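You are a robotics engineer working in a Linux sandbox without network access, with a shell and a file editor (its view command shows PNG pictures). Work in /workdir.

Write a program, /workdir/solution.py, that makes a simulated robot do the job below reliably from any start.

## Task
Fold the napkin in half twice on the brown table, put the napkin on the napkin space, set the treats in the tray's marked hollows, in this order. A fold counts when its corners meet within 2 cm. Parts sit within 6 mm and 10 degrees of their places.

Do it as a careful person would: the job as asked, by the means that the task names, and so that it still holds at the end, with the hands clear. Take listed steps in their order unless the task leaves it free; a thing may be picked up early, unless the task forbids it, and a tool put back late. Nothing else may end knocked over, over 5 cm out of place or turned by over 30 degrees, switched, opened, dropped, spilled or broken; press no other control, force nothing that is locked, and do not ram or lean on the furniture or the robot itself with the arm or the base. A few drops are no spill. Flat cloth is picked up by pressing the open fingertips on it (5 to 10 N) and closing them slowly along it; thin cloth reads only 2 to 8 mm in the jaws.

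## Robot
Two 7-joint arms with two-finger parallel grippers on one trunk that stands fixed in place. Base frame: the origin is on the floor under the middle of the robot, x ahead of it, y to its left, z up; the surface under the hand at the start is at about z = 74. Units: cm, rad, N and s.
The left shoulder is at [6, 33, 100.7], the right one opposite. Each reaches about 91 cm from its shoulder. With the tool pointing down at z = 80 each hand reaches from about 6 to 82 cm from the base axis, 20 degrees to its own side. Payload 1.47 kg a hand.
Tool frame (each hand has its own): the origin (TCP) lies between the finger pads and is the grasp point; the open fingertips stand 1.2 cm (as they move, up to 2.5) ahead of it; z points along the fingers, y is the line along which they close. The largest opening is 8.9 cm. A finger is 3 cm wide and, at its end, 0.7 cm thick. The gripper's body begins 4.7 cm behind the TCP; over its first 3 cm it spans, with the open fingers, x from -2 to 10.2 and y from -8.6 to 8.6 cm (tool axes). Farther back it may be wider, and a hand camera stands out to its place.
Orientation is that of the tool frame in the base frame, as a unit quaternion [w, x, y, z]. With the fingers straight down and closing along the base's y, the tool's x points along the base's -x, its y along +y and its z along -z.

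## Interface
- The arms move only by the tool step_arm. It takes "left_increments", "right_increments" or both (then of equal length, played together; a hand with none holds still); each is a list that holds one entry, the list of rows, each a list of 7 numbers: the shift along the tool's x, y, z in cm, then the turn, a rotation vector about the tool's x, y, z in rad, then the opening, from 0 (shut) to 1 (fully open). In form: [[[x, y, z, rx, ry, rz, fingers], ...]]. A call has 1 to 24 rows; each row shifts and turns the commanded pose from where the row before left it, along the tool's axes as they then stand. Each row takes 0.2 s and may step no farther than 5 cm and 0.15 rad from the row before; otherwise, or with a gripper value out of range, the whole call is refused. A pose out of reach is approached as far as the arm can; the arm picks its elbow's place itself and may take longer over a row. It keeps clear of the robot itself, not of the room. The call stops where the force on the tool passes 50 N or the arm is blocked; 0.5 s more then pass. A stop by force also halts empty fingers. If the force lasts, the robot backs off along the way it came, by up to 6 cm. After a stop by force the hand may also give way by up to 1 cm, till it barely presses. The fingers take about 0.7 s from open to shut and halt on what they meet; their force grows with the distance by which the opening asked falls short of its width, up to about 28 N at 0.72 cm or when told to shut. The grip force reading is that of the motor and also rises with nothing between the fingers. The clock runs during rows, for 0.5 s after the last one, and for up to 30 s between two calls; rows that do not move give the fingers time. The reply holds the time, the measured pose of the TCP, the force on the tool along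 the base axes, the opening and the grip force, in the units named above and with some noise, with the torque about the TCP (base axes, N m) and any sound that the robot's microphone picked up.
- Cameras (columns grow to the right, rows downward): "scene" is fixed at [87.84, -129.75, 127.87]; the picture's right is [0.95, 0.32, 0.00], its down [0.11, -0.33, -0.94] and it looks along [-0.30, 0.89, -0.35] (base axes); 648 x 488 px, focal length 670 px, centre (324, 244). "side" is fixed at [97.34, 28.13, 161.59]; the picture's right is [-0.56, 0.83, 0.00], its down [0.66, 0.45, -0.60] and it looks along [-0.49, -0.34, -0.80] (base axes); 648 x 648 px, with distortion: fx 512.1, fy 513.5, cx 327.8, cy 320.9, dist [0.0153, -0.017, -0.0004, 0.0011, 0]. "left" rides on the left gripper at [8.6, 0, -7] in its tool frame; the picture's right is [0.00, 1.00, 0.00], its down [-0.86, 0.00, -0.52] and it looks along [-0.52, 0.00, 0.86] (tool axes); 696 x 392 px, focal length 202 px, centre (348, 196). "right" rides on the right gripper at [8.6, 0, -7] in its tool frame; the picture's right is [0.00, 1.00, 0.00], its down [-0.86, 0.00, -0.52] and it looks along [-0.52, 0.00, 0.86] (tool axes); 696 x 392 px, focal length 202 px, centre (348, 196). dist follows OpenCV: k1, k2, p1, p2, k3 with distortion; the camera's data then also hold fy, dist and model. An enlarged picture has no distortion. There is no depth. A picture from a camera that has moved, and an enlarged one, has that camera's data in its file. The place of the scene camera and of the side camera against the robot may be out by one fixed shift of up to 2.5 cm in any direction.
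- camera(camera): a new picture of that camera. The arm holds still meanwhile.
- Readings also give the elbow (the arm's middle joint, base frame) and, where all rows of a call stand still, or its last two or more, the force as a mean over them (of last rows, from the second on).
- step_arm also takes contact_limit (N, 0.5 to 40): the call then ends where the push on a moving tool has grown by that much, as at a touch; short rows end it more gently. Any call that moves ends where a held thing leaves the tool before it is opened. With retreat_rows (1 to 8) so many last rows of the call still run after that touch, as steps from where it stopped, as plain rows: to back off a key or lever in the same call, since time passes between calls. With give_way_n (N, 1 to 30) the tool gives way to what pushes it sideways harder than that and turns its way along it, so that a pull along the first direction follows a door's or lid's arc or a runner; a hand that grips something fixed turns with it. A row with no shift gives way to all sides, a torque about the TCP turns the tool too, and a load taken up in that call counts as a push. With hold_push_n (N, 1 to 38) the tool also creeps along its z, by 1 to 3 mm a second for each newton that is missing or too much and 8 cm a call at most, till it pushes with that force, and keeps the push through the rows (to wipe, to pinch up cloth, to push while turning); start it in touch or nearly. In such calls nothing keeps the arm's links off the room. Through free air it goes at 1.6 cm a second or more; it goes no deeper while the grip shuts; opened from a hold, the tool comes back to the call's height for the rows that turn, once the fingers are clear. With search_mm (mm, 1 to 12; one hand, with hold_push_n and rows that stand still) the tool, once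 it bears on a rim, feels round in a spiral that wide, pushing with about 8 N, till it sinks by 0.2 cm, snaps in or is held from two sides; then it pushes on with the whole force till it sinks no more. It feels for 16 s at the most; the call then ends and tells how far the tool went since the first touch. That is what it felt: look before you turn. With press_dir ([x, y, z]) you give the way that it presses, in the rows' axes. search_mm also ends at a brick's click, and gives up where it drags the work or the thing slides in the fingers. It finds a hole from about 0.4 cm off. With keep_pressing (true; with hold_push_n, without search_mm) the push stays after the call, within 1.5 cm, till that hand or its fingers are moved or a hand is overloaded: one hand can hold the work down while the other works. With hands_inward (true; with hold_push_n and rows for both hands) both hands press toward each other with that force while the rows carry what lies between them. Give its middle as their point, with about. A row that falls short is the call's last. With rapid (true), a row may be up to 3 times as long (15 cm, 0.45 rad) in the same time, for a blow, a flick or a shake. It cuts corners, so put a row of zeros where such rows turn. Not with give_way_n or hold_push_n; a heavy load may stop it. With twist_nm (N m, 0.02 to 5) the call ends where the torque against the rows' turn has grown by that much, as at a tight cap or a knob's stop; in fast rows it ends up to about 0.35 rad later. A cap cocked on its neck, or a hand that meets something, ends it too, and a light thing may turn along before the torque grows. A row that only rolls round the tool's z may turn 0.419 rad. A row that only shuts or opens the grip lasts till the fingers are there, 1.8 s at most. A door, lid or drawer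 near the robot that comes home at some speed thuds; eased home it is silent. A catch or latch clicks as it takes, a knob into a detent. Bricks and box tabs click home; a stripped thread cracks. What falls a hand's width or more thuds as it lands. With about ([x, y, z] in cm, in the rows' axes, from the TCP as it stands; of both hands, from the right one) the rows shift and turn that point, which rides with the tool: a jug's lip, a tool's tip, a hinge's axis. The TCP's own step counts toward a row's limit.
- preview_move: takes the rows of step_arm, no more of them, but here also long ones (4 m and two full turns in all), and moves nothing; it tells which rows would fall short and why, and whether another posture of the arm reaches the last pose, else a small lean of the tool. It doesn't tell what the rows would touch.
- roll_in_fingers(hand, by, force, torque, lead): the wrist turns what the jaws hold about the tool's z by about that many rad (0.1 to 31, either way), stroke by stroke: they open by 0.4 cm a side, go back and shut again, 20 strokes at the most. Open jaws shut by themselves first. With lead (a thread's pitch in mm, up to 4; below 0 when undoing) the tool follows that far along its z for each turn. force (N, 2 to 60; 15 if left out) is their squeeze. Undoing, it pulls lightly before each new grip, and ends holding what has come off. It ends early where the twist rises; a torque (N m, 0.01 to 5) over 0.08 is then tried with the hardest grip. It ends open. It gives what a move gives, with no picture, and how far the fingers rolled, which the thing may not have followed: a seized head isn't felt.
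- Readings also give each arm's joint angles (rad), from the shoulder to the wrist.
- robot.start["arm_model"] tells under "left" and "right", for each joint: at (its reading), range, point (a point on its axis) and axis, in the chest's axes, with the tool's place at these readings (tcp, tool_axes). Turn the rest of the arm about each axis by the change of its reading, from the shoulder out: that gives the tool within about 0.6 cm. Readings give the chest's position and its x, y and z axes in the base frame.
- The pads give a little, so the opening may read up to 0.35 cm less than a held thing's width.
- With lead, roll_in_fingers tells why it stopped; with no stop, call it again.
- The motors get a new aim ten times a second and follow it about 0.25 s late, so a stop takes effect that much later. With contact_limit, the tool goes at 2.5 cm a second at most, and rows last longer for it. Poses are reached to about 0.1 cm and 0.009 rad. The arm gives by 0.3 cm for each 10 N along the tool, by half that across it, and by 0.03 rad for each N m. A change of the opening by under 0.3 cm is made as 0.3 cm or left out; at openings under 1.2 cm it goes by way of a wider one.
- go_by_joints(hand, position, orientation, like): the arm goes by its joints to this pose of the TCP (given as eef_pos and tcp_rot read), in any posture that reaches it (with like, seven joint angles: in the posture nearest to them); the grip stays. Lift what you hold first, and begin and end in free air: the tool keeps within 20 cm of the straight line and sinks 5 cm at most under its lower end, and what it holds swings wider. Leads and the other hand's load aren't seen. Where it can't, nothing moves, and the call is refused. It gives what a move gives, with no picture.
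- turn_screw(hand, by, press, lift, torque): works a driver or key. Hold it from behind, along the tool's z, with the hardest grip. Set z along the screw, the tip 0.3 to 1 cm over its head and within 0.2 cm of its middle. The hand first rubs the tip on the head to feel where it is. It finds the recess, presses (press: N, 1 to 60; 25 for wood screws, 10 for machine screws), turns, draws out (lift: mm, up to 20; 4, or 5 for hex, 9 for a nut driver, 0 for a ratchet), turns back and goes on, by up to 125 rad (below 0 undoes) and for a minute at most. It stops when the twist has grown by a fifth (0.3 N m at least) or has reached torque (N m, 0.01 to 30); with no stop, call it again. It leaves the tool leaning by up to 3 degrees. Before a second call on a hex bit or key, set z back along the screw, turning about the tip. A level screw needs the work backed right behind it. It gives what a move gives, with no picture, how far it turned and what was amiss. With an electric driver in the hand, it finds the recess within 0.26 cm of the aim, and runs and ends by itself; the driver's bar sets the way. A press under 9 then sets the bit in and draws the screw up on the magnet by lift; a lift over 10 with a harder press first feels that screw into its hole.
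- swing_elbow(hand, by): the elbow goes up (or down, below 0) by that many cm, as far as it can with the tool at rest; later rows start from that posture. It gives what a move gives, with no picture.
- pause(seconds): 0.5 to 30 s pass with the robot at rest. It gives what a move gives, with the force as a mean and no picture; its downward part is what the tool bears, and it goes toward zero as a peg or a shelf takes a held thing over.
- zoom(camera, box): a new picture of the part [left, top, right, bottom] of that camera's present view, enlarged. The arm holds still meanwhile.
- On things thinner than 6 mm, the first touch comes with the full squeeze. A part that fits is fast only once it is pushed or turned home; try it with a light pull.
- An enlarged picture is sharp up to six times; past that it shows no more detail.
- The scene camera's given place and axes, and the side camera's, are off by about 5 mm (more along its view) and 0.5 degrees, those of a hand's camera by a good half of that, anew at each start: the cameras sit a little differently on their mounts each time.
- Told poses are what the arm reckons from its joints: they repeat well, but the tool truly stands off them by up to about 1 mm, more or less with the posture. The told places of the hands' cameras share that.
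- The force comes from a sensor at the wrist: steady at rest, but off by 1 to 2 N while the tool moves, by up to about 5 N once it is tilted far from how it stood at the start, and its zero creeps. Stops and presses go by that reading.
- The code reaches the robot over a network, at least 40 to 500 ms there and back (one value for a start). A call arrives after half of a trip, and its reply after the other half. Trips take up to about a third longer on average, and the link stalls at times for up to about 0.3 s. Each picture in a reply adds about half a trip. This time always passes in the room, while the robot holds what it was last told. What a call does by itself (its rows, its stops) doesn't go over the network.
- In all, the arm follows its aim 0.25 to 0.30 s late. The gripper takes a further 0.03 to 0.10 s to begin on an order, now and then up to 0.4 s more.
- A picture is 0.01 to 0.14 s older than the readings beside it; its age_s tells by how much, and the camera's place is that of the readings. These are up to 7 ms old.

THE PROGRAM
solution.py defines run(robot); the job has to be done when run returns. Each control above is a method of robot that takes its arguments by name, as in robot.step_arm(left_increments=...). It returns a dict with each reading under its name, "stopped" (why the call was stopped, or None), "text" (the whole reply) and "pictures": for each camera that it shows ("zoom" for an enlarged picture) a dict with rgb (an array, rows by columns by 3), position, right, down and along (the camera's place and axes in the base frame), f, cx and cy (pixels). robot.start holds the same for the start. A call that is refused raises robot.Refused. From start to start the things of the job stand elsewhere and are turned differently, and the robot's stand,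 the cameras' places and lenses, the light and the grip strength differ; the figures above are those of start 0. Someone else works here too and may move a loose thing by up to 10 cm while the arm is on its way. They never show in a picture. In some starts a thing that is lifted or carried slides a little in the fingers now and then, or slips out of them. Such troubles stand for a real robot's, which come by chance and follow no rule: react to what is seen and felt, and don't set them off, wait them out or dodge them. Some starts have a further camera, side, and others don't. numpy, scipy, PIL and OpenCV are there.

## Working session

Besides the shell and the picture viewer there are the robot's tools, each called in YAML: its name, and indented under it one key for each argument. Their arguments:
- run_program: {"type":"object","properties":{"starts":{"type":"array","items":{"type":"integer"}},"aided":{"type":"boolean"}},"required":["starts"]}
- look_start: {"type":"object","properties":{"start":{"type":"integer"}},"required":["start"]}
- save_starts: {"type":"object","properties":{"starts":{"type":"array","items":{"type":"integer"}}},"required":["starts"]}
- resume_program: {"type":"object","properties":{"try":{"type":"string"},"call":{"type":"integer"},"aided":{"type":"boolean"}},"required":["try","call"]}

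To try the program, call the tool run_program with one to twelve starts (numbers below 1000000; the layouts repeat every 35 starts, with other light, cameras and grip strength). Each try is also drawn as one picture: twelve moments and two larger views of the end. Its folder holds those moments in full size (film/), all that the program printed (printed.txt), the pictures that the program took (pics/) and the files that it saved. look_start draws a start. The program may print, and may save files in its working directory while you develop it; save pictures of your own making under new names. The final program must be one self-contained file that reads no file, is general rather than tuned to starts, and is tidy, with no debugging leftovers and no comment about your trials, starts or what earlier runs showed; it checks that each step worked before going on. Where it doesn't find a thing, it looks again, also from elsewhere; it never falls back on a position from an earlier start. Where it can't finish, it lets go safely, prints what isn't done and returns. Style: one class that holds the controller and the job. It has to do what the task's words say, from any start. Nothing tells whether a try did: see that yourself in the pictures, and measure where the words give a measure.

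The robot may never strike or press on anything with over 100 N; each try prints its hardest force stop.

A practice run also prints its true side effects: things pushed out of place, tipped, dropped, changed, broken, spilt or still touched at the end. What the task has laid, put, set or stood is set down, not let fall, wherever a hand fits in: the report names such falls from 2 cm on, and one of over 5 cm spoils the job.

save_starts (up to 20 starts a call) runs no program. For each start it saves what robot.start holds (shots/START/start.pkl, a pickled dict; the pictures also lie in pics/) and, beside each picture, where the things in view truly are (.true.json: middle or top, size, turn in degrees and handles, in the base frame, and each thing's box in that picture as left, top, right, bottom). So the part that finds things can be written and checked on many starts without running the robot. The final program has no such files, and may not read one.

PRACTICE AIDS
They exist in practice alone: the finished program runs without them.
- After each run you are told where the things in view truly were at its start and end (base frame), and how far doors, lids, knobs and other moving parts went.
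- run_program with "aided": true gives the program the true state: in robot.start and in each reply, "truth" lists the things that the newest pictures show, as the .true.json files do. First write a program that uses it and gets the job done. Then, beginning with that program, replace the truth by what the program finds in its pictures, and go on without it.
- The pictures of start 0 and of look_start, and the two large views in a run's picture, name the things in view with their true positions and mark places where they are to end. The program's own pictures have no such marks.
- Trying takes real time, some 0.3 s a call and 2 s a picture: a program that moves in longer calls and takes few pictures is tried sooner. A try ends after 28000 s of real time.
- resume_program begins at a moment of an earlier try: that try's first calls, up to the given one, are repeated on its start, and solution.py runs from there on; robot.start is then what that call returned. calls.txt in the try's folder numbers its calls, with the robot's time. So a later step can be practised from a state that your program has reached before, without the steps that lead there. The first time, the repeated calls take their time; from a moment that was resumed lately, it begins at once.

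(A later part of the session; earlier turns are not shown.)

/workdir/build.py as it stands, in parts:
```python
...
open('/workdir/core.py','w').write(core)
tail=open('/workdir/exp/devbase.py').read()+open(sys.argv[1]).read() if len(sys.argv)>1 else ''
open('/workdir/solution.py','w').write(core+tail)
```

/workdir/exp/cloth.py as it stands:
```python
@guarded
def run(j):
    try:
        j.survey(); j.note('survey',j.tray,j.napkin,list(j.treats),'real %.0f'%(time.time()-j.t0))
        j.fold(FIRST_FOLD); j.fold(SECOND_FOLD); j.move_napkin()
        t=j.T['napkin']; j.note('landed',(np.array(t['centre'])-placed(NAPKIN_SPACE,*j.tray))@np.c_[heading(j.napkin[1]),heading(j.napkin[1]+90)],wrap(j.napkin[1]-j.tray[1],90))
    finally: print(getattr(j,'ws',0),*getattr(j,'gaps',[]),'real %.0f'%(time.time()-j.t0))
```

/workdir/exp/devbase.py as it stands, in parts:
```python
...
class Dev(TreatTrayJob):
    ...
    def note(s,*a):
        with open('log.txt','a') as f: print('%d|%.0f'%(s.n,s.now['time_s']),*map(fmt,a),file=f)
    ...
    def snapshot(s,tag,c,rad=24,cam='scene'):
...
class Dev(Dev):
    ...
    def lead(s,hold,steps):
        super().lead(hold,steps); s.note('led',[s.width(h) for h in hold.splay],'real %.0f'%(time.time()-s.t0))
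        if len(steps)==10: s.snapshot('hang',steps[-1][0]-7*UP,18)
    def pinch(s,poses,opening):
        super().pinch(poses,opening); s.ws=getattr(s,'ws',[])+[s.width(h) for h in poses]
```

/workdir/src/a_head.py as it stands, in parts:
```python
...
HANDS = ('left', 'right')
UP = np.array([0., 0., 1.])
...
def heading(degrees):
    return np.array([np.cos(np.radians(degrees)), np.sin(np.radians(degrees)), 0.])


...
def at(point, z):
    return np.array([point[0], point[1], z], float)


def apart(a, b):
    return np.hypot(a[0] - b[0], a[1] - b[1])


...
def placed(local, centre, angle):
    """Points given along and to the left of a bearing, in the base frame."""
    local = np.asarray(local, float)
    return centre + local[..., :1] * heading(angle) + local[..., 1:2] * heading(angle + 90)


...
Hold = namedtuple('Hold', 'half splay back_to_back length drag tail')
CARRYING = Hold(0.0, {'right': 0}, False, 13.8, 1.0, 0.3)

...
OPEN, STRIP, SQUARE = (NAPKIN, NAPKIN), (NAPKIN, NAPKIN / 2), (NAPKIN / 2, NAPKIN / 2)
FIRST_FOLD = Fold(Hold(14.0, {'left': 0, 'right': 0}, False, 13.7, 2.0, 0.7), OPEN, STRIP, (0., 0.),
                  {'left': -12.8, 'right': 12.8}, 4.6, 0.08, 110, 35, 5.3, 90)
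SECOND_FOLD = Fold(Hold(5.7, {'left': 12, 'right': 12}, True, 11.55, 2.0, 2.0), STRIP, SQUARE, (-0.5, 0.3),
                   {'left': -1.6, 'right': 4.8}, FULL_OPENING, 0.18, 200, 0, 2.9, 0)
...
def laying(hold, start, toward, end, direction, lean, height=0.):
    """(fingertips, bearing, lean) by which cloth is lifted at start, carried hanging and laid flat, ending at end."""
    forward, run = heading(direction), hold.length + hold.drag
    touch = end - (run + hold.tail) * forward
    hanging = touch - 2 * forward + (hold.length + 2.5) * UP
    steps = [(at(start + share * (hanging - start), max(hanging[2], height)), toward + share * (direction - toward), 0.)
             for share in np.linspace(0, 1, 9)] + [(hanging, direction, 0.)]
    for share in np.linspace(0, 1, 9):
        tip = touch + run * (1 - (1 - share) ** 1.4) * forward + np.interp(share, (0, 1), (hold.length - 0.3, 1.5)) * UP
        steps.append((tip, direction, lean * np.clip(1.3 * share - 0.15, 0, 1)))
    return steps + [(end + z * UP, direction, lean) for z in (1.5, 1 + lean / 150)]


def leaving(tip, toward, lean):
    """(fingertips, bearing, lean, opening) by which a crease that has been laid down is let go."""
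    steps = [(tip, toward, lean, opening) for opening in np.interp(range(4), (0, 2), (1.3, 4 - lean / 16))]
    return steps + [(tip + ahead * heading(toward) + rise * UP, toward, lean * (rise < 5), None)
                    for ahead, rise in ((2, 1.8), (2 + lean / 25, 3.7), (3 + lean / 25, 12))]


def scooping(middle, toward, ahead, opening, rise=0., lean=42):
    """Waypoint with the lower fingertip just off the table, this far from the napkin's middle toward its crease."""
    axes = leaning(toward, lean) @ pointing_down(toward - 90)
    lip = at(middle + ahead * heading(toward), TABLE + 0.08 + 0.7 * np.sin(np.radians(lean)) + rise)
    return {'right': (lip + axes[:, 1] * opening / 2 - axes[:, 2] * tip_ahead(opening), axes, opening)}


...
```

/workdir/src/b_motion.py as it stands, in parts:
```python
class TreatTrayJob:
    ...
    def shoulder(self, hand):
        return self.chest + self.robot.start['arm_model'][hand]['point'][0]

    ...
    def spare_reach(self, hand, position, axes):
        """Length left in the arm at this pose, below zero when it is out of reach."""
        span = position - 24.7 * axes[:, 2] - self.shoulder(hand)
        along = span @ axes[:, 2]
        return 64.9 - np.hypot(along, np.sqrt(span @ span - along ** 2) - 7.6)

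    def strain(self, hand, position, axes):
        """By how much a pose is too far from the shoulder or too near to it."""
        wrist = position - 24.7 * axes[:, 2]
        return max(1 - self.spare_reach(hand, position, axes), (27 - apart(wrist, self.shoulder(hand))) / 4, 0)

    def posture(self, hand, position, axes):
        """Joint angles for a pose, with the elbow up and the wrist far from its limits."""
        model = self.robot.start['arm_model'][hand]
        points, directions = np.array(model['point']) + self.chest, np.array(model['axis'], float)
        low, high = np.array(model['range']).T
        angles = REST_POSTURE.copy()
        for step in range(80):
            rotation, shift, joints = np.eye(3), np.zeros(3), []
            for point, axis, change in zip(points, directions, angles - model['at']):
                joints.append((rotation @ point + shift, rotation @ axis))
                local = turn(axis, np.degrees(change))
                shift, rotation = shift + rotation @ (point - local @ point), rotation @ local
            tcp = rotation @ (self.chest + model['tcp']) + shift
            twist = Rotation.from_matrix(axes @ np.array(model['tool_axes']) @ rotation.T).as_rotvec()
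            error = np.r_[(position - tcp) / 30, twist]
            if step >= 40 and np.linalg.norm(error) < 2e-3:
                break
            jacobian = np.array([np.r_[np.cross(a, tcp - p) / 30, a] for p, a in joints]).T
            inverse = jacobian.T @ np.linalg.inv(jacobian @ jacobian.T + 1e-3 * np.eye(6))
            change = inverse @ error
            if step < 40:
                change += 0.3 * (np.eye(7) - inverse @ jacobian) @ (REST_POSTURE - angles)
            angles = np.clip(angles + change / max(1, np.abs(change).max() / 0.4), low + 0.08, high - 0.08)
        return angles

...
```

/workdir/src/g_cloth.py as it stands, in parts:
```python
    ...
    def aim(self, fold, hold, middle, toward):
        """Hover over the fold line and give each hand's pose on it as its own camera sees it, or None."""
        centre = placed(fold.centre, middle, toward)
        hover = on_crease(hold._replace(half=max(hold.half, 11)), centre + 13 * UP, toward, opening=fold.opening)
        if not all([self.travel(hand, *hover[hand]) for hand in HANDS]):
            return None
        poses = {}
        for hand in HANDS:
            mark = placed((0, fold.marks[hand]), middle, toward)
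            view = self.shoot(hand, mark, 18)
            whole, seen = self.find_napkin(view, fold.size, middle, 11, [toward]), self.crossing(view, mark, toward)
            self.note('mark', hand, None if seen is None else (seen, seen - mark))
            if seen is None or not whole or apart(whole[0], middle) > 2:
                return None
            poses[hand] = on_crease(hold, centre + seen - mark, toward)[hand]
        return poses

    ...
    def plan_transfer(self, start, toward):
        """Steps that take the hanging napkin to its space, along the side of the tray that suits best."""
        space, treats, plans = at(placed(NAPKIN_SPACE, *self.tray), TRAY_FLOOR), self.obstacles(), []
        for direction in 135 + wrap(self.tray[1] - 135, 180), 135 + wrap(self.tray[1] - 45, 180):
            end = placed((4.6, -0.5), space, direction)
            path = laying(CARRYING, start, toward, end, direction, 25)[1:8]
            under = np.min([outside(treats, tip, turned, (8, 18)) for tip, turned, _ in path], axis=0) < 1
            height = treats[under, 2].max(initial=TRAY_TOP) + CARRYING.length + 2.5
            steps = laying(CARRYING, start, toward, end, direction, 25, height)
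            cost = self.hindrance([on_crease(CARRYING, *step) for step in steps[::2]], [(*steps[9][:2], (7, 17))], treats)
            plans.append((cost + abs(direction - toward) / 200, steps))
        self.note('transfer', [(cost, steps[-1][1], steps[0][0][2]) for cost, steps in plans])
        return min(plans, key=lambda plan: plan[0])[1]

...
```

View /workdir/v/m.png

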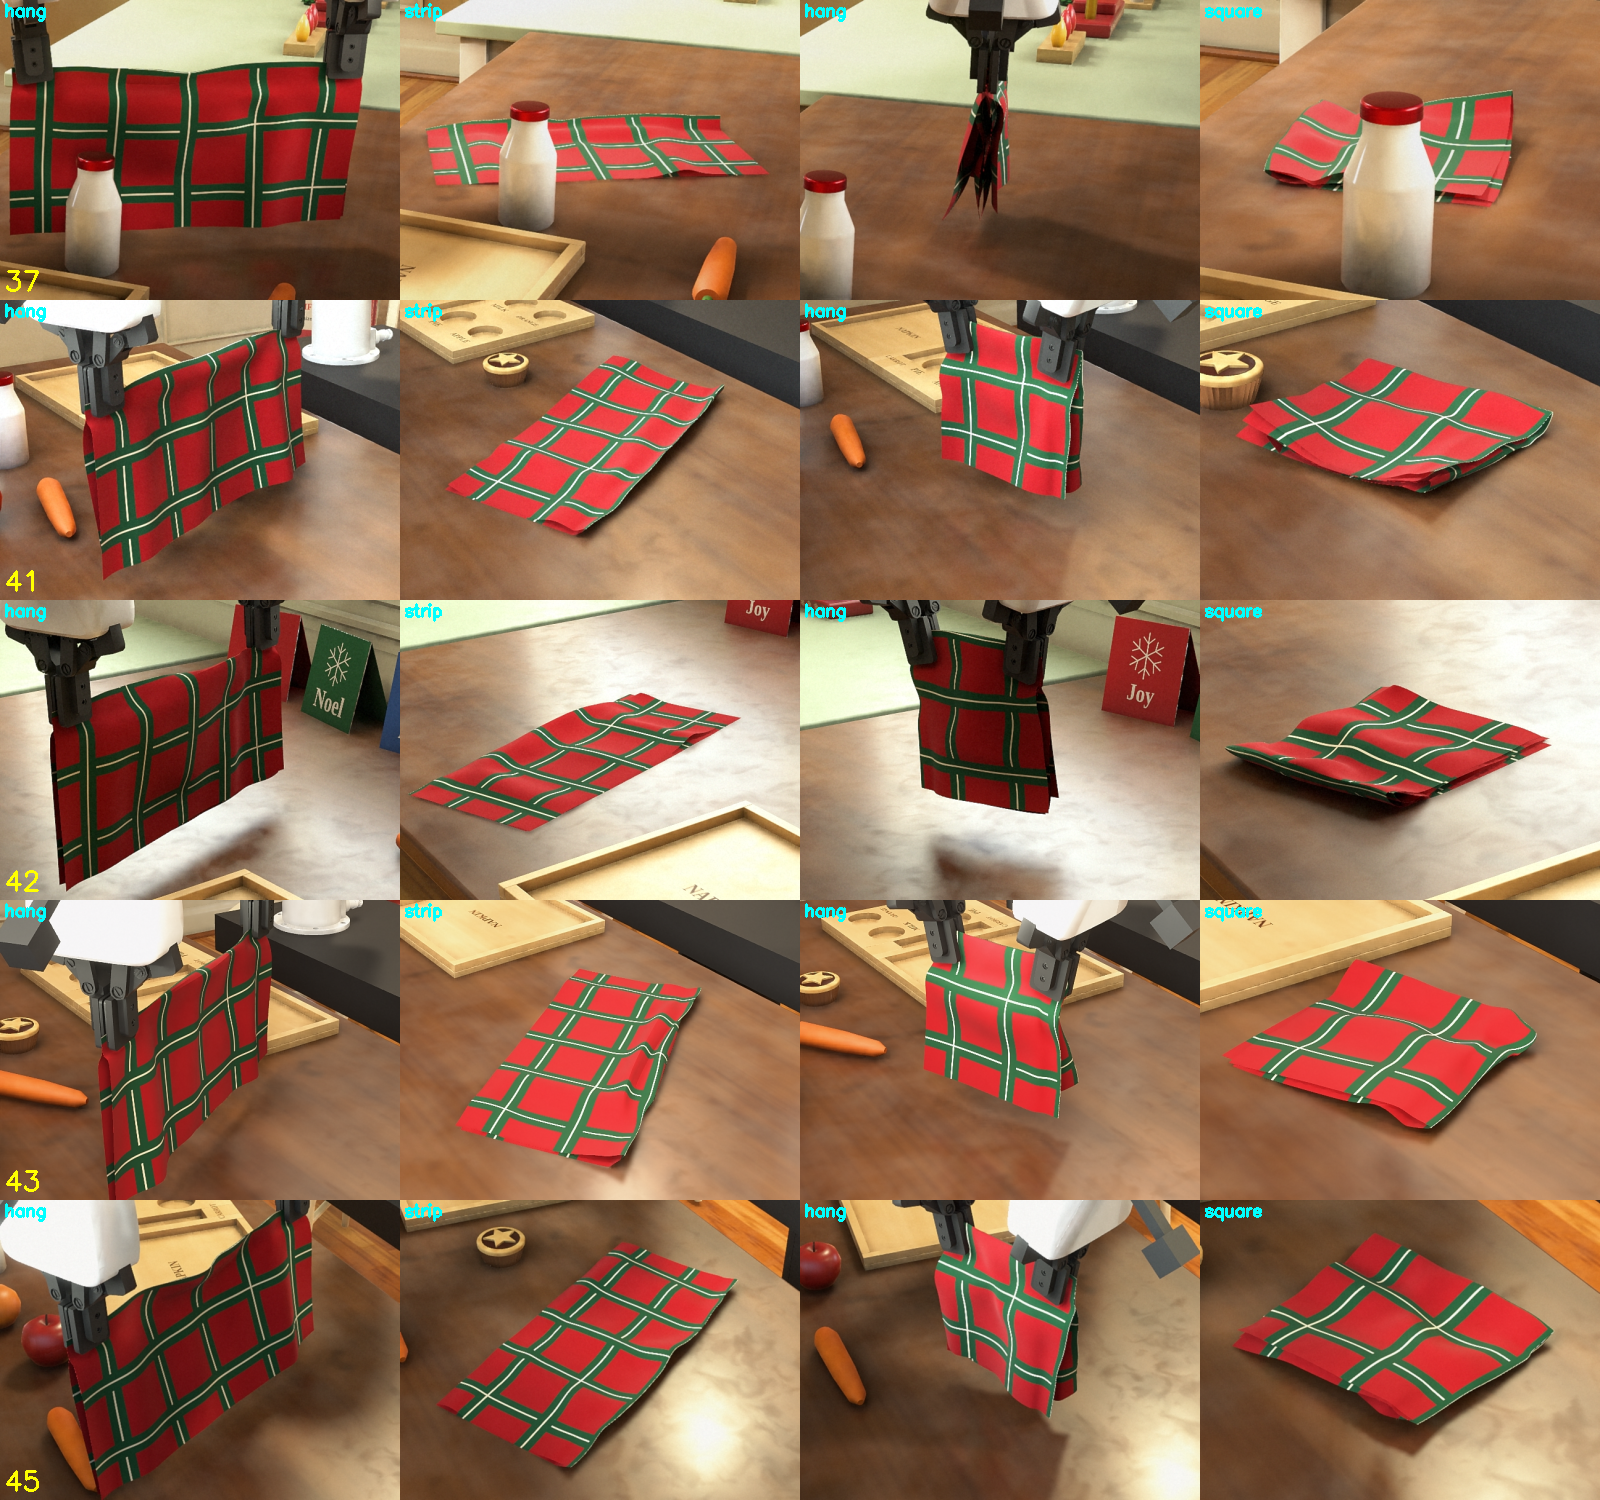

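```bash
cd /workdir && python - <<'E'
a=open('src/a_head.py').read()
old=a[a.index("    forward, run = heading(direction), hold.length + hold.drag"):a.index("def leaving(")]
new='''    forward, run = heading(direction), hold.length + hold.drag
    touch = end - (run + hold.tail) * forward
    hanging = touch - 0.5 * forward + (hold.length + 2.5) * UP
    steps = [(at(start + share * (hanging - start), max(hanging[2], height)), toward + share * (direction - toward), 0.)
             for share in np.linspace(0, 1, 9)] + [(hanging, direction, 0.)]
    for share in np.linspace(0, 1, 11):
        sunk = 0.2 * share + 0.8 * share ** 2
        tip = touch + run * share * forward + np.interp(sunk, (0, 1), (hold.length + 0.9, 1.5)) * UP
        steps.append((tip, direction, lean * np.clip(1.4 * sunk - 0.25, 0, 1)))
    return steps + [(end + z * UP, direction, lean) for z in (1.5, 1 + lean / 150)]


'''
a=a.replace(old,new)
a=a.replace("False, 13.8, 1.0, 0.3)","False, 13.8, 2.3, 0.3)").replace("False, 13.7, 2.0, 0.7)","False, 13.7, 3.5, 0.7)").replace("True, 11.55, 2.0, 2.0)","True, 11.55, 3.5, 2.0)")
a=a.replace("rise=0., lean=42","rise=0., lean=40").replace("STRIP, SQUARE, (-0.5, 0.3)","STRIP, SQUARE, (-0.6, 0.3)")
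open('src/a_head.py','w').write(a)
b=open('src/b_motion.py').read()
old=b[b.index("    def strain("):b.index("    def posture(")]
new='''    def strain(self, hand, position, axes):
        """By how much a pose is too far from the shoulder, or too near to it or to the rest of the robot."""
        wrist = position - 24.7 * axes[:, 2]
        own, other = (apart(wrist, self.shoulder(h)) for h in sorted(HANDS, key=lambda h: h != hand))
        return max(1 - self.spare_reach(hand, position, axes), (27 - own) / 4, (22 - other) / 4,
                   (self.chest[0] + 17 - wrist[0]) / 4 * (abs(wrist[1]) < 33), 0)

'''
b=b.replace(old,new)
open('src/b_motion.py','w').write(b)
g=open('src/g_cloth.py').read()
g=g.replace("or apart(whole[0], middle) > 2:","or abs((whole[0] - middle) @ heading(toward)) > 2:")
g=g.replace("end = placed((4.6, -0.5), space, direction)","end = placed((4.9, -0.4), space, direction)")
open('src/g_cloth.py','w').write(g)
d=open('exp/devbase.py').read()
d=d.replace("if len(steps)==10: s.snapshot('hang',steps[-1][0]-7*UP,18)","""if len(steps)==10:
            s.snapshot('hang',steps[-1][0]-7*UP,18); t=s.T.get('napkin'); a=steps[-1][1]
            if t: s.note('HANG',((np.array(t['own_corners'])-steps[-1][0])@np.c_[heading(a),heading(a+90),UP]).T.round(1).tolist())""")
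open('exp/devbase.py','w').write(d)
E
python build.py; python tplan.py 1 2 5 12 18 6; python build.py exp/cloth.py
```

```text
1 -90 5s 5.4 [ 50.9  27.6 111.8  17.3   0.2] 242 0.0 [ 42.5  11.6 200.7   0.4   0. ] 148 [  0.6  84.   93.    1.3 174.   93.2] ['sp0 reach 2.7 room 2.7', 'sp12 reach 1.3 room 3.5']
2 -100 3s 2.1 [ 46.1  29.1 109.   18.    3. ] 134 5.7 [ 38.3  15.9 196.5  -2.8  -0.1] 141 [  4.4  87.  100.7   0.1 177.  100.7] ['sp2 reach 3.4 room 5.5', 'sp12 reach 3.2 room 0.0']
5 -107 4s 4.6 [ 55.3  28.3 100.8  13.1  13.9] 173 0.3 [ 46.7   9.3 193.5  -0.4   0.1] 177 [  0.5  90.   92.1   4.8 180.   92.8] ['sp13 reach 0.8 room 5.2', 'sp12 reach 1.0 room 2.7']
12 -84 3s 26.3 [ 47.2  32.5 117.1  17.3   4.6] 127 3.2 [ 46.7  22.9 181.1  -7.6  13.2] 146 [  4.7  91.   92.1   4.3 181.   92.1] ['sp4 reach 1.3 room 6.5', 'sp25 reach 1.0 room 1.0']
18 -74 4s 2.1 [ 46.5  31.1 117.4  19.2   1.8] 117 0.0 [ 41.3  13.3 200.2  -0.3  -0. ] 143 [  0.5  95.   92.1   1.3 185.   92.1] ['sp1 reach 3.1 room 10.6', 'sp12 reach 1.5 room 2.4']
6 -95 4s 1.4 [ 46.3  27.3 113.4  23.5  -2.7] 131 0.1 [ 40.7  14.4 200.4   0.   -0. ] 161 [  0.5  94.   93.2   5.9 184.   93.2] ['sp0 reach 3.4 room 7.5', 'sp12 reach 1.2 room 2.3']
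```

run_program:
  starts: [35,36,37,38,40,41,46,47,53,39,50,51]
  aided: true

```text
start 35: the program ran to its end; ended at 180 s after 85 calls; force stops 0; side effects: none; picture: runs/029_start35/film.png
truly, at the start (base frame, cm): napkin middle [50.6, 17.4, 74.2], its own corners [[34.8, 33.2, 74.0], [34.2, 2.1, 74.0], [66.2, 1.1, 74.1], [66.8, 33.1, 74.0]], 100% lying open; brown table top [66.0, -5.0, 74.0], turned -90.0 degrees; napkin space top [47.1, -22.0, 74.8], turned -94.0 degrees; wooden treat tray middle [46.5, -31.1, 74.9], turned -94.0 degrees; small milk bottle middle [65.7, -58.3, 79.2], turned 145.0 degrees; mince pie middle [78.3, -30.0, 75.4], turned -69.0 degrees; small orange middle [68.8, -30.3, 76.2], turned 134.0 degrees; small apple middle [78.0, -13.7, 76.4], turned -91.0 degrees; carrot middle [64.8, -11.9, 75.1], turned 25.0 degrees
truly, at the end (base frame, cm): napkin middle [46.7, -22.0, 75.3], its own corners [[53.6, -29.1, 74.9], [53.3, -29.6, 74.9], [53.5, -30.0, 74.8], [53.4, -29.2, 75.2]], 21% lying open; brown table top [66.0, -5.0, 74.0], turned -90.0 degrees; napkin space top [47.1, -22.0, 74.8], turned -94.0 degrees; wooden treat tray middle [46.5, -31.1, 74.9], turned -94.0 degrees; small milk bottle middle [65.7, -58.3, 79.2], turned 145.0 degrees; mince pie middle [78.3, -30.0, 75.4], turned -69.0 degrees; small orange middle [68.8, -30.3, 76.2], turned 134.0 degrees; small apple middle [78.0, -13.7, 76.4], turned -91.0 degrees; carrot middle [64.8, -11.9, 75.1], turned 25.0 degrees
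[0.16, 0.16, 0.23, 0.23] strip 0.8 square 0.8 square 0.8 tray 0.9 real 833

start 36: the program ran to its end; ended at 172 s after 86 calls; force stops 0; side effects: none; picture: runs/029_start36/film.png
truly, at the start (base frame, cm): napkin middle [60.2, 21.5, 74.2], its own corners [[44.2, 37.1, 74.0], [44.1, 6.0, 74.0], [76.0, 5.5, 74.1], [76.1, 37.4, 74.0]], 100% lying open; brown table top [66.0, 0.0, 74.0], turned -90.0 degrees; napkin space top [48.7, -19.2, 74.8], turned -96.0 degrees; wooden treat tray middle [47.8, -28.3, 74.9], turned -96.0 degrees; small milk bottle middle [67.2, -16.0, 79.2], turned 75.0 degrees; mince pie middle [55.4, 0.3, 75.4], turned 78.0 degrees; small orange middle [66.8, -49.7, 76.2], turned 23.0 degrees; small apple middle [85.2, -27.5, 76.4], turned -6.0 degrees; carrot middle [74.0, -5.0, 75.1], turned 7.0 degrees
truly, at the end (base frame, cm): napkin middle [48.8, -19.1, 75.4], its own corners [[41.0, -26.4, 74.8], [42.2, -25.1, 74.9], [40.8, -24.8, 74.8], [40.4, -25.2, 75.0]], 21% lying open; brown table top [66.0, 0.0, 74.0], turned -90.0 degrees; napkin space top [48.7, -19.2, 74.8], turned -96.0 degrees; wooden treat tray middle [47.8, -28.3, 74.9], turned -96.0 degrees; small milk bottle middle [67.2, -16.0, 79.2], turned 75.0 degrees; mince pie middle [55.4, 0.3, 75.4], turned 78.0 degrees; small orange middle [66.8, -49.7, 76.2], turned 23.0 degrees; small apple middle [85.2, -27.5, 76.4], turned -6.0 degrees; carrot middle [74.0, -5.0, 75.1], turned 7.0 degrees
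[0.16, 0.16, 0.23, 0.21] strip 0.6 square 1.3 square 1.3 tray 1.8 real 791

start 37: the program ran to its end; ended at 177 s after 88 calls; force stops 0; side effects: none; picture: runs/029_start37/film.png
truly, at the start (base frame, cm): napkin middle [47.8, 33.0, 74.2], its own corners [[34.8, 51.2, 74.0], [29.2, 20.7, 74.0], [60.5, 14.4, 74.1], [66.4, 45.8, 74.0]], 100% lying open; brown table top [61.0, 10.0, 74.0], turned -90.0 degrees; napkin space top [41.0, -12.1, 74.8], turned -93.0 degrees; wooden treat tray middle [40.5, -21.2, 74.9], turned -93.0 degrees; small milk bottle middle [46.3, 5.1, 79.2], turned 27.0 degrees; mince pie middle [66.3, -12.5, 75.4], turned 120.0 degrees; small orange middle [61.5, -43.0, 76.2], turned -112.0 degrees; small apple middle [70.4, -28.8, 76.4], turned -165.0 degrees; carrot middle [63.4, -1.3, 75.1], turned 2.0 degrees
truly, at the end (base frame, cm): napkin middle [40.2, -12.7, 75.5], its own corners [[46.8, -20.6, 75.9], [46.9, -19.5, 75.5], [42.7, -19.9, 74.8], [46.5, -19.6, 76.6]], 21% lying open; brown table top [61.0, 10.0, 74.0], turned -90.0 degrees; napkin space top [41.0, -12.1, 74.8], turned -93.0 degrees; wooden treat tray middle [40.5, -21.2, 74.9], turned -93.0 degrees; small milk bottle middle [46.3, 5.1, 79.2], turned 27.0 degrees; mince pie middle [66.3, -12.5, 75.4], turned 120.0 degrees; small orange middle [61.5, -43.0, 76.2], turned -112.0 degrees; small apple middle [70.4, -28.8, 76.4], turned -165.0 degrees; carrot middle [63.4, -1.3, 75.1], turned 2.0 degrees
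[0.0, 0.16, 0.16, 0.29, 0.2] strip 1.1 square 2.2 square 2.2 tray 4.3 real 921

start 38: the program ran to its end; ended at 223 s after 111 calls; force stops 0; side effects: none; picture: runs/029_start38/film.png
truly, at the start (base frame, cm): napkin middle [44.7, 30.1, 74.2], its own corners [[27.3, 44.2, 74.0], [30.0, 13.2, 74.0], [61.9, 15.6, 74.1], [59.2, 47.4, 74.0]], 100% lying open; brown table top [61.0, 5.0, 74.0], turned -90.0 degrees; napkin space top [42.1, -15.2, 74.8], turned -92.0 degrees; wooden treat tray middle [41.8, -24.3, 74.9], turned -92.0 degrees; small milk bottle middle [68.8, -18.4, 79.2], turned 52.0 degrees; mince pie middle [59.8, -11.5, 75.4], turned -129.0 degrees; small orange middle [69.5, -33.1, 76.2], turned 64.0 degrees; small apple middle [73.4, 6.1, 76.4], turned -31.0 degrees; carrot middle [64.9, 1.6, 75.1], turned 8.0 degrees
truly, at the end (base frame, cm): napkin middle [41.7, -14.7, 75.6], its own corners [[34.3, -20.7, 74.8], [35.4, -20.1, 75.6], [34.2, -18.3, 74.8], [34.3, -21.1, 76.1]], 20% lying open; brown table top [61.0, 5.0, 74.0], turned -90.0 degrees; napkin space top [42.1, -15.2, 74.8], turned -92.0 degrees; wooden treat tray middle [41.8, -24.3, 74.9], turned -92.0 degrees; small milk bottle middle [68.8, -18.4, 79.2], turned 52.0 degrees; mince pie middle [59.8, -11.5, 75.4], turned -129.0 degrees; small orange middle [69.5, -33.1, 76.2], turned 64.0 degrees; small apple middle [73.4, 6.1, 76.4], turned -31.0 degrees; carrot middle [64.9, 1.6, 75.1], turned 8.0 degrees
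[0.16, 0.16, 0.26, 0.19] strip 0.6 square 3.1 square 3.1 square 3.3 square 3.3 tray 3.0 real 1003

start 40: the program ran to its end; ended at 190 s after 88 calls; force stops 0; side effects: none; picture: runs/029_start40/film.png
truly, at the start (base frame, cm): napkin middle [58.3, 21.1, 74.2], its own corners [[47.5, 40.7, 74.0], [38.4, 11.0, 74.0], [68.8, 1.2, 74.1], [78.2, 31.7, 74.0]], 100% lying open; brown table top [71.0, -5.0, 74.0], turned -90.0 degrees; napkin space top [52.2, -12.9, 74.8], turned -90.0 degrees; wooden treat tray middle [52.3, -22.0, 74.9], turned -90.0 degrees; small milk bottle middle [65.3, -48.9, 79.2], turned -101.0 degrees; mince pie middle [85.8, -33.3, 75.4], turned -131.0 degrees; small orange middle [77.8, -24.0, 76.2], turned -39.0 degrees; small apple middle [67.6, -60.7, 76.4], turned 44.0 degrees; carrot middle [68.9, -15.4, 75.1], turned -10.0 degrees
truly, at the end (base frame, cm): napkin middle [52.7, -12.6, 75.6], its own corners [[45.5, -20.1, 76.5], [47.5, -19.9, 76.6], [45.3, -18.0, 74.8], [44.5, -19.1, 76.3]], 22% lying open; brown table top [71.0, -5.0, 74.0], turned -90.0 degrees; napkin space top [52.2, -12.9, 74.8], turned -90.0 degrees; wooden treat tray middle [52.3, -22.0, 74.9], turned -90.0 degrees; small milk bottle middle [65.3, -48.9, 79.2], turned -101.0 degrees; mince pie middle [85.8, -33.3, 75.4], turned -131.0 degrees; small orange middle [77.8, -24.0, 76.2], turned -39.0 degrees; small apple middle [67.6, -60.7, 76.4], turned 44.0 degrees; carrot middle [68.9, -15.4, 75.1], turned -10.0 degrees
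[0.16, 0.16, 0.23, 0.21] strip 1.2 square 1.8 square 1.8 tray 3.4 real 825

start 41: the program ran to its end; ended at 183 s after 85 calls; force stops 0; side effects: none; picture: runs/029_start41/film.png
truly, at the start (base frame, cm): napkin middle [46.8, 30.6, 74.2], its own corners [[32.1, 47.5, 74.0], [29.4, 16.5, 74.0], [61.3, 13.3, 74.1], [64.0, 45.1, 74.0]], 100% lying open; brown table top [61.0, 5.0, 74.0], turned -90.0 degrees; napkin space top [43.3, -34.4, 74.8], turned 94.0 degrees; wooden treat tray middle [42.7, -25.3, 74.9], turned 94.0 degrees; small milk bottle middle [65.0, -17.1, 79.2], turned -48.0 degrees; mince pie middle [49.6, 4.1, 75.4], turned 103.0 degrees; small orange middle [67.1, -28.0, 76.2], turned 45.0 degrees; small apple middle [72.4, -2.2, 76.4], turned 96.0 degrees; carrot middle [65.1, 0.5, 75.1], turned -9.0 degrees
truly, at the end (base frame, cm): napkin middle [43.3, -34.1, 75.6], its own corners [[36.8, -42.6, 74.8], [36.5, -40.8, 75.1], [36.0, -35.7, 75.9], [36.7, -42.1, 75.0]], 22% lying open; brown table top [61.0, 5.0, 74.0], turned -90.0 degrees; napkin space top [43.3, -34.4, 74.8], turned 94.0 degrees; wooden treat tray middle [42.7, -25.3, 74.9], turned 94.0 degrees; small milk bottle middle [65.0, -17.1, 79.2], turned -48.0 degrees; mince pie middle [49.6, 4.1, 75.4], turned 103.0 degrees; small orange middle [67.1, -28.0, 76.2], turned 45.0 degrees; small apple middle [72.4, -2.2, 76.4], turned 96.0 degrees; carrot middle [65.1, 0.5, 75.1], turned -9.0 degrees
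[0.15, 0.15, 0.24, 0.2] strip 0.4 square 3.7 square 3.7 tray 7.0 real 854

start 46: the program ran to its end; ended at 208 s after 109 calls; force stops 0; side effects: none; picture: runs/029_start46/film.png
truly, at the start (base frame, cm): napkin middle [56.3, 29.7, 74.2], its own corners [[45.3, 49.2, 74.0], [36.4, 19.4, 74.0], [67.0, 9.8, 74.1], [76.1, 40.5, 74.0]], 100% lying open; brown table top [66.0, 5.0, 74.0], turned -90.0 degrees; napkin space top [45.8, -17.7, 74.8], turned -88.0 degrees; wooden treat tray middle [46.1, -26.8, 74.9], turned -88.0 degrees; small milk bottle middle [81.0, -18.6, 79.2], turned -36.0 degrees; mince pie middle [52.4, 0.1, 75.4], turned -9.0 degrees; small orange middle [71.7, -27.6, 76.2], turned -61.0 degrees; small apple middle [77.9, -6.8, 76.4], turned 67.0 degrees; carrot middle [67.9, 0.8, 75.1], turned 15.0 degrees
truly, at the end (base frame, cm): napkin middle [44.3, 12.3, 74.4], its own corners [[52.8, 6.8, 74.5], [52.8, 6.7, 74.5], [53.5, 7.0, 74.0], [52.6, 6.9, 74.5]], 21% lying open; brown table top [66.0, 5.0, 74.0], turned -90.0 degrees; napkin space top [45.8, -17.7, 74.8], turned -88.0 degrees; wooden treat tray middle [46.1, -26.8, 74.9], turned -88.0 degrees; small milk bottle middle [81.0, -18.6, 79.2], turned -36.0 degrees; mince pie middle [52.4, 0.1, 75.4], turned -9.0 degrees; small orange middle [71.7, -27.6, 76.2], turned -61.0 degrees; small apple middle [77.9, -6.8, 76.4], turned 67.0 degrees; carrot middle [67.9, 0.8, 75.1], turned 15.0 degrees
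[0.16, 0.16, 0.24, 0.19] strip 0.9 square 1.2 square 1.2 square 1.0 square 1.1 square 1.0 real 872
EXC Failed('I cannot get hold of the folded napkin')

start 47: the program ran to its end; ended at 222 s after 101 calls; force stops 0; side effects: none; picture: runs/029_start47/film.png
truly, at the start (base frame, cm): napkin middle [48.8, 35.9, 74.2], its own corners [[31.1, 49.6, 74.0], [34.5, 18.6, 74.0], [66.4, 21.8, 74.1], [62.8, 53.5, 74.0]], 100% lying open; brown table top [66.0, 10.0, 74.0], turned -90.0 degrees; napkin space top [44.3, 1.4, 74.8], turned -89.0 degrees; wooden treat tray middle [44.5, -7.8, 74.9], turned -89.0 degrees; small milk bottle middle [81.0, -2.7, 79.2], turned -122.0 degrees; mince pie middle [78.7, -17.0, 75.4], turned -76.0 degrees; small orange middle [61.8, -37.7, 76.2], turned 35.0 degrees; small apple middle [66.8, -17.0, 76.4], turned 43.0 degrees; carrot middle [67.4, -1.9, 75.1], turned 27.0 degrees
truly, at the end (base frame, cm): napkin middle [44.7, 0.7, 76.7], its own corners [[49.3, -8.1, 76.6], [43.8, -3.0, 76.4], [37.3, -2.2, 76.7], [44.4, -7.5, 78.0]], 17% lying open; brown table top [66.0, 10.0, 74.0], turned -90.0 degrees; napkin space top [44.3, 1.4, 74.8], turned -89.0 degrees; wooden treat tray middle [44.5, -7.8, 74.9], turned -89.0 degrees; small milk bottle middle [81.0, -2.7, 79.2], turned -122.0 degrees; mince pie middle [78.7, -17.0, 75.4], turned -76.0 degrees; small orange middle [61.8, -37.7, 76.2], turned 35.0 degrees; small apple middle [66.8, -17.0, 76.4], turned 43.0 degrees; carrot middle [67.4, -1.9, 75.1], turned 27.0 degrees
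[0.17, 0.17, 0.24, 0.21] strip 3.3 square 4.4 square 4.4 tray 13.4 real 901
EXC Failed('I do not see the napkin lie flat with its corners together')

start 53: the program ran to its end; ended at 176 s after 84 calls; force stops 0; side effects: none; picture: runs/029_start53/film.png
truly, at the start (base frame, cm): napkin middle [42.7, 30.2, 74.2], its own corners [[23.0, 40.9, 74.0], [31.4, 10.9, 74.0], [62.3, 19.1, 74.1], [53.7, 49.9, 74.0]], 100% lying open; brown table top [56.0, 5.0, 74.0], turned -90.0 degrees; napkin space top [37.4, -9.1, 74.8], turned -85.0 degrees; wooden treat tray middle [38.1, -18.2, 74.9], turned -85.0 degrees; small milk bottle middle [69.4, -10.7, 79.2], turned -25.0 degrees; mince pie middle [66.5, -23.6, 75.4], turned 91.0 degrees; small orange middle [62.7, -36.8, 76.2], turned -39.0 degrees; small apple middle [59.6, -9.9, 76.4], turned 60.0 degrees; carrot middle [57.7, 1.5, 75.1], turned -1.0 degrees
truly, at the end (base frame, cm): napkin middle [36.3, -9.5, 75.5], its own corners [[44.6, -16.2, 74.8], [44.0, -15.3, 74.9], [43.5, -15.5, 74.8], [43.5, -16.5, 75.1]], 21% lying open; brown table top [56.0, 5.0, 74.0], turned -90.0 degrees; napkin space top [37.4, -9.1, 74.8], turned -85.0 degrees; wooden treat tray middle [38.1, -18.2, 74.9], turned -85.0 degrees; small milk bottle middle [69.4, -10.7, 79.2], turned -25.0 degrees; mince pie middle [66.5, -23.6, 75.4], turned 91.0 degrees; small orange middle [62.7, -36.8, 76.2], turned -39.0 degrees; small apple middle [59.6, -9.9, 76.4], turned 60.0 degrees; carrot middle [57.7, 1.5, 75.1], turned -1.0 degrees
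[0.15, 0.15, 0.24, 0.2] strip 0.6 square 1.4 square 1.4 tray 1.3 real 855

start 39: the program ran to its end; ended at 177 s after 85 calls; force stops 0; side effects: none; picture: runs/029_start39/film.png
truly, at the start (base frame, cm): napkin middle [47.6, 19.6, 74.2], its own corners [[37.3, 39.5, 74.0], [27.4, 10.0, 74.0], [57.5, -0.6, 74.1], [67.8, 29.7, 74.0]], 100% lying open; brown table top [61.0, -5.0, 74.0], turned -90.0 degrees; napkin space top [41.6, -18.1, 74.8], turned -90.0 degrees; wooden treat tray middle [41.6, -27.2, 74.9], turned -90.0 degrees; small milk bottle middle [67.2, -25.6, 79.2], turned 177.0 degrees; mince pie middle [73.5, -44.5, 75.4], turned 123.0 degrees; small orange middle [60.3, -48.5, 76.2], turned 57.0 degrees; small apple middle [58.7, -37.7, 76.4], turned -168.0 degrees; carrot middle [69.2, -11.0, 75.1], turned 17.0 degrees
truly, at the end (base frame, cm): napkin middle [41.7, -17.8, 75.4], its own corners [[35.1, -25.7, 74.8], [35.5, -26.0, 74.8], [34.6, -22.5, 74.8], [34.8, -24.9, 74.9]], 21% lying open; brown table top [61.0, -5.0, 74.0], turned -90.0 degrees; napkin space top [41.6, -18.1, 74.8], turned -90.0 degrees; wooden treat tray middle [41.6, -27.2, 74.9], turned -90.0 degrees; small milk bottle middle [67.2, -25.6, 79.2], turned 177.0 degrees; mince pie middle [73.5, -44.5, 75.4], turned 123.0 degrees; small orange middle [60.3, -48.5, 76.2], turned 57.0 degrees; small apple middle [58.7, -37.7, 76.4], turned -168.0 degrees; carrot middle [69.2, -11.0, 75.1], turned 17.0 degrees
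[0.14, 0.14, 0.25, 0.22] strip 0.4 square 1.8 square 1.8 tray 3.6 real 899

start 50: the program ran to its end; ended at 186 s after 86 calls; force stops 0; side effects: none; picture: runs/029_start50/film.png
truly, at the start (base frame, cm): napkin middle [39.1, 6.9, 74.2], its own corners [[22.5, 21.9, 74.0], [23.6, -9.2, 74.0], [55.5, -8.5, 74.1], [54.4, 23.4, 74.0]], 100% lying open; brown table top [56.0, -10.0, 74.0], turned -90.0 degrees; napkin space top [36.0, -37.2, 74.8], turned -83.0 degrees; wooden treat tray middle [37.1, -46.3, 74.9], turned -83.0 degrees; small milk bottle middle [46.3, -18.7, 79.2], turned 155.0 degrees; mince pie middle [57.1, -32.9, 75.4], turned 123.0 degrees; small orange middle [68.2, -50.3, 76.2], turned -140.0 degrees; small apple middle [69.5, -35.2, 76.4], turned -57.0 degrees; carrot middle [66.8, -19.0, 75.1], turned 7.0 degrees; blue greeting card middle [82.0, 2.0, 79.3], turned -81.0 degrees; green greeting card middle [82.0, 18.0, 79.3], turned -96.0 degrees
truly, at the end (base frame, cm): napkin middle [35.5, -36.5, 75.7], its own corners [[29.2, -44.2, 74.8], [29.5, -43.5, 74.9], [28.0, -38.5, 74.8], [29.6, -44.5, 74.8]], 20% lying open; brown table top [56.0, -10.0, 74.0], turned -90.0 degrees; napkin space top [36.0, -37.2, 74.8], turned -83.0 degrees; wooden treat tray middle [37.1, -46.3, 74.9], turned -83.0 degrees; small milk bottle middle [46.3, -18.7, 79.2], turned 155.0 degrees; mince pie middle [57.1, -32.9, 75.4], turned 123.0 degrees; small orange middle [68.2, -50.3, 76.2], turned -140.0 degrees; small apple middle [69.5, -35.2, 76.4], turned -57.0 degrees; carrot middle [66.8, -19.0, 75.1], turned 7.0 degrees
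[0.15, 0.15, 0.47, 0.19] strip 0.3 square 2.5 square 2.5 tray 6.2 real 867

start 51: the program ran to its end; ended at 175 s after 84 calls; force stops 0; side effects: none; picture: runs/029_start51/film.png
truly, at the start (base frame, cm): napkin middle [44.7, 29.8, 74.2], its own corners [[27.1, 43.5, 74.0], [30.4, 12.6, 74.0], [62.2, 15.6, 74.1], [58.8, 47.4, 74.0]], 100% lying open; brown table top [61.0, 5.0, 74.0], turned -90.0 degrees; napkin space top [44.3, -13.7, 74.8], turned -96.0 degrees; wooden treat tray middle [43.3, -22.8, 74.9], turned -96.0 degrees; small milk bottle middle [76.5, -9.7, 79.2], turned 71.0 degrees; mince pie middle [64.0, -14.9, 75.4], turned -49.0 degrees; small orange middle [67.4, -25.2, 76.2], turned -72.0 degrees; small apple middle [75.0, -37.5, 76.4], turned 82.0 degrees; carrot middle [69.7, 2.3, 75.1], turned 9.0 degrees
truly, at the end (base frame, cm): napkin middle [44.0, -13.8, 75.5], its own corners [[50.9, -21.8, 76.5], [50.1, -21.2, 76.5], [48.0, -21.7, 74.8], [49.9, -22.1, 76.9]], 22% lying open; brown table top [61.0, 5.0, 74.0], turned -90.0 degrees; napkin space top [44.3, -13.7, 74.8], turned -96.0 degrees; wooden treat tray middle [43.3, -22.8, 74.9], turned -96.0 degrees; small milk bottle middle [76.5, -9.7, 79.2], turned 71.0 degrees; mince pie middle [64.0, -14.9, 75.4], turned -49.0 degrees; small orange middle [67.4, -25.2, 76.2], turned -72.0 degrees; small apple middle [75.0, -37.5, 76.4], turned 82.0 degrees; carrot middle [69.7, 2.3, 75.1], turned 9.0 degrees
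[0.17, 0.17, 0.23, 0.21] strip 0.9 square 1.4 square 1.4 tray 3.4 real 814
```

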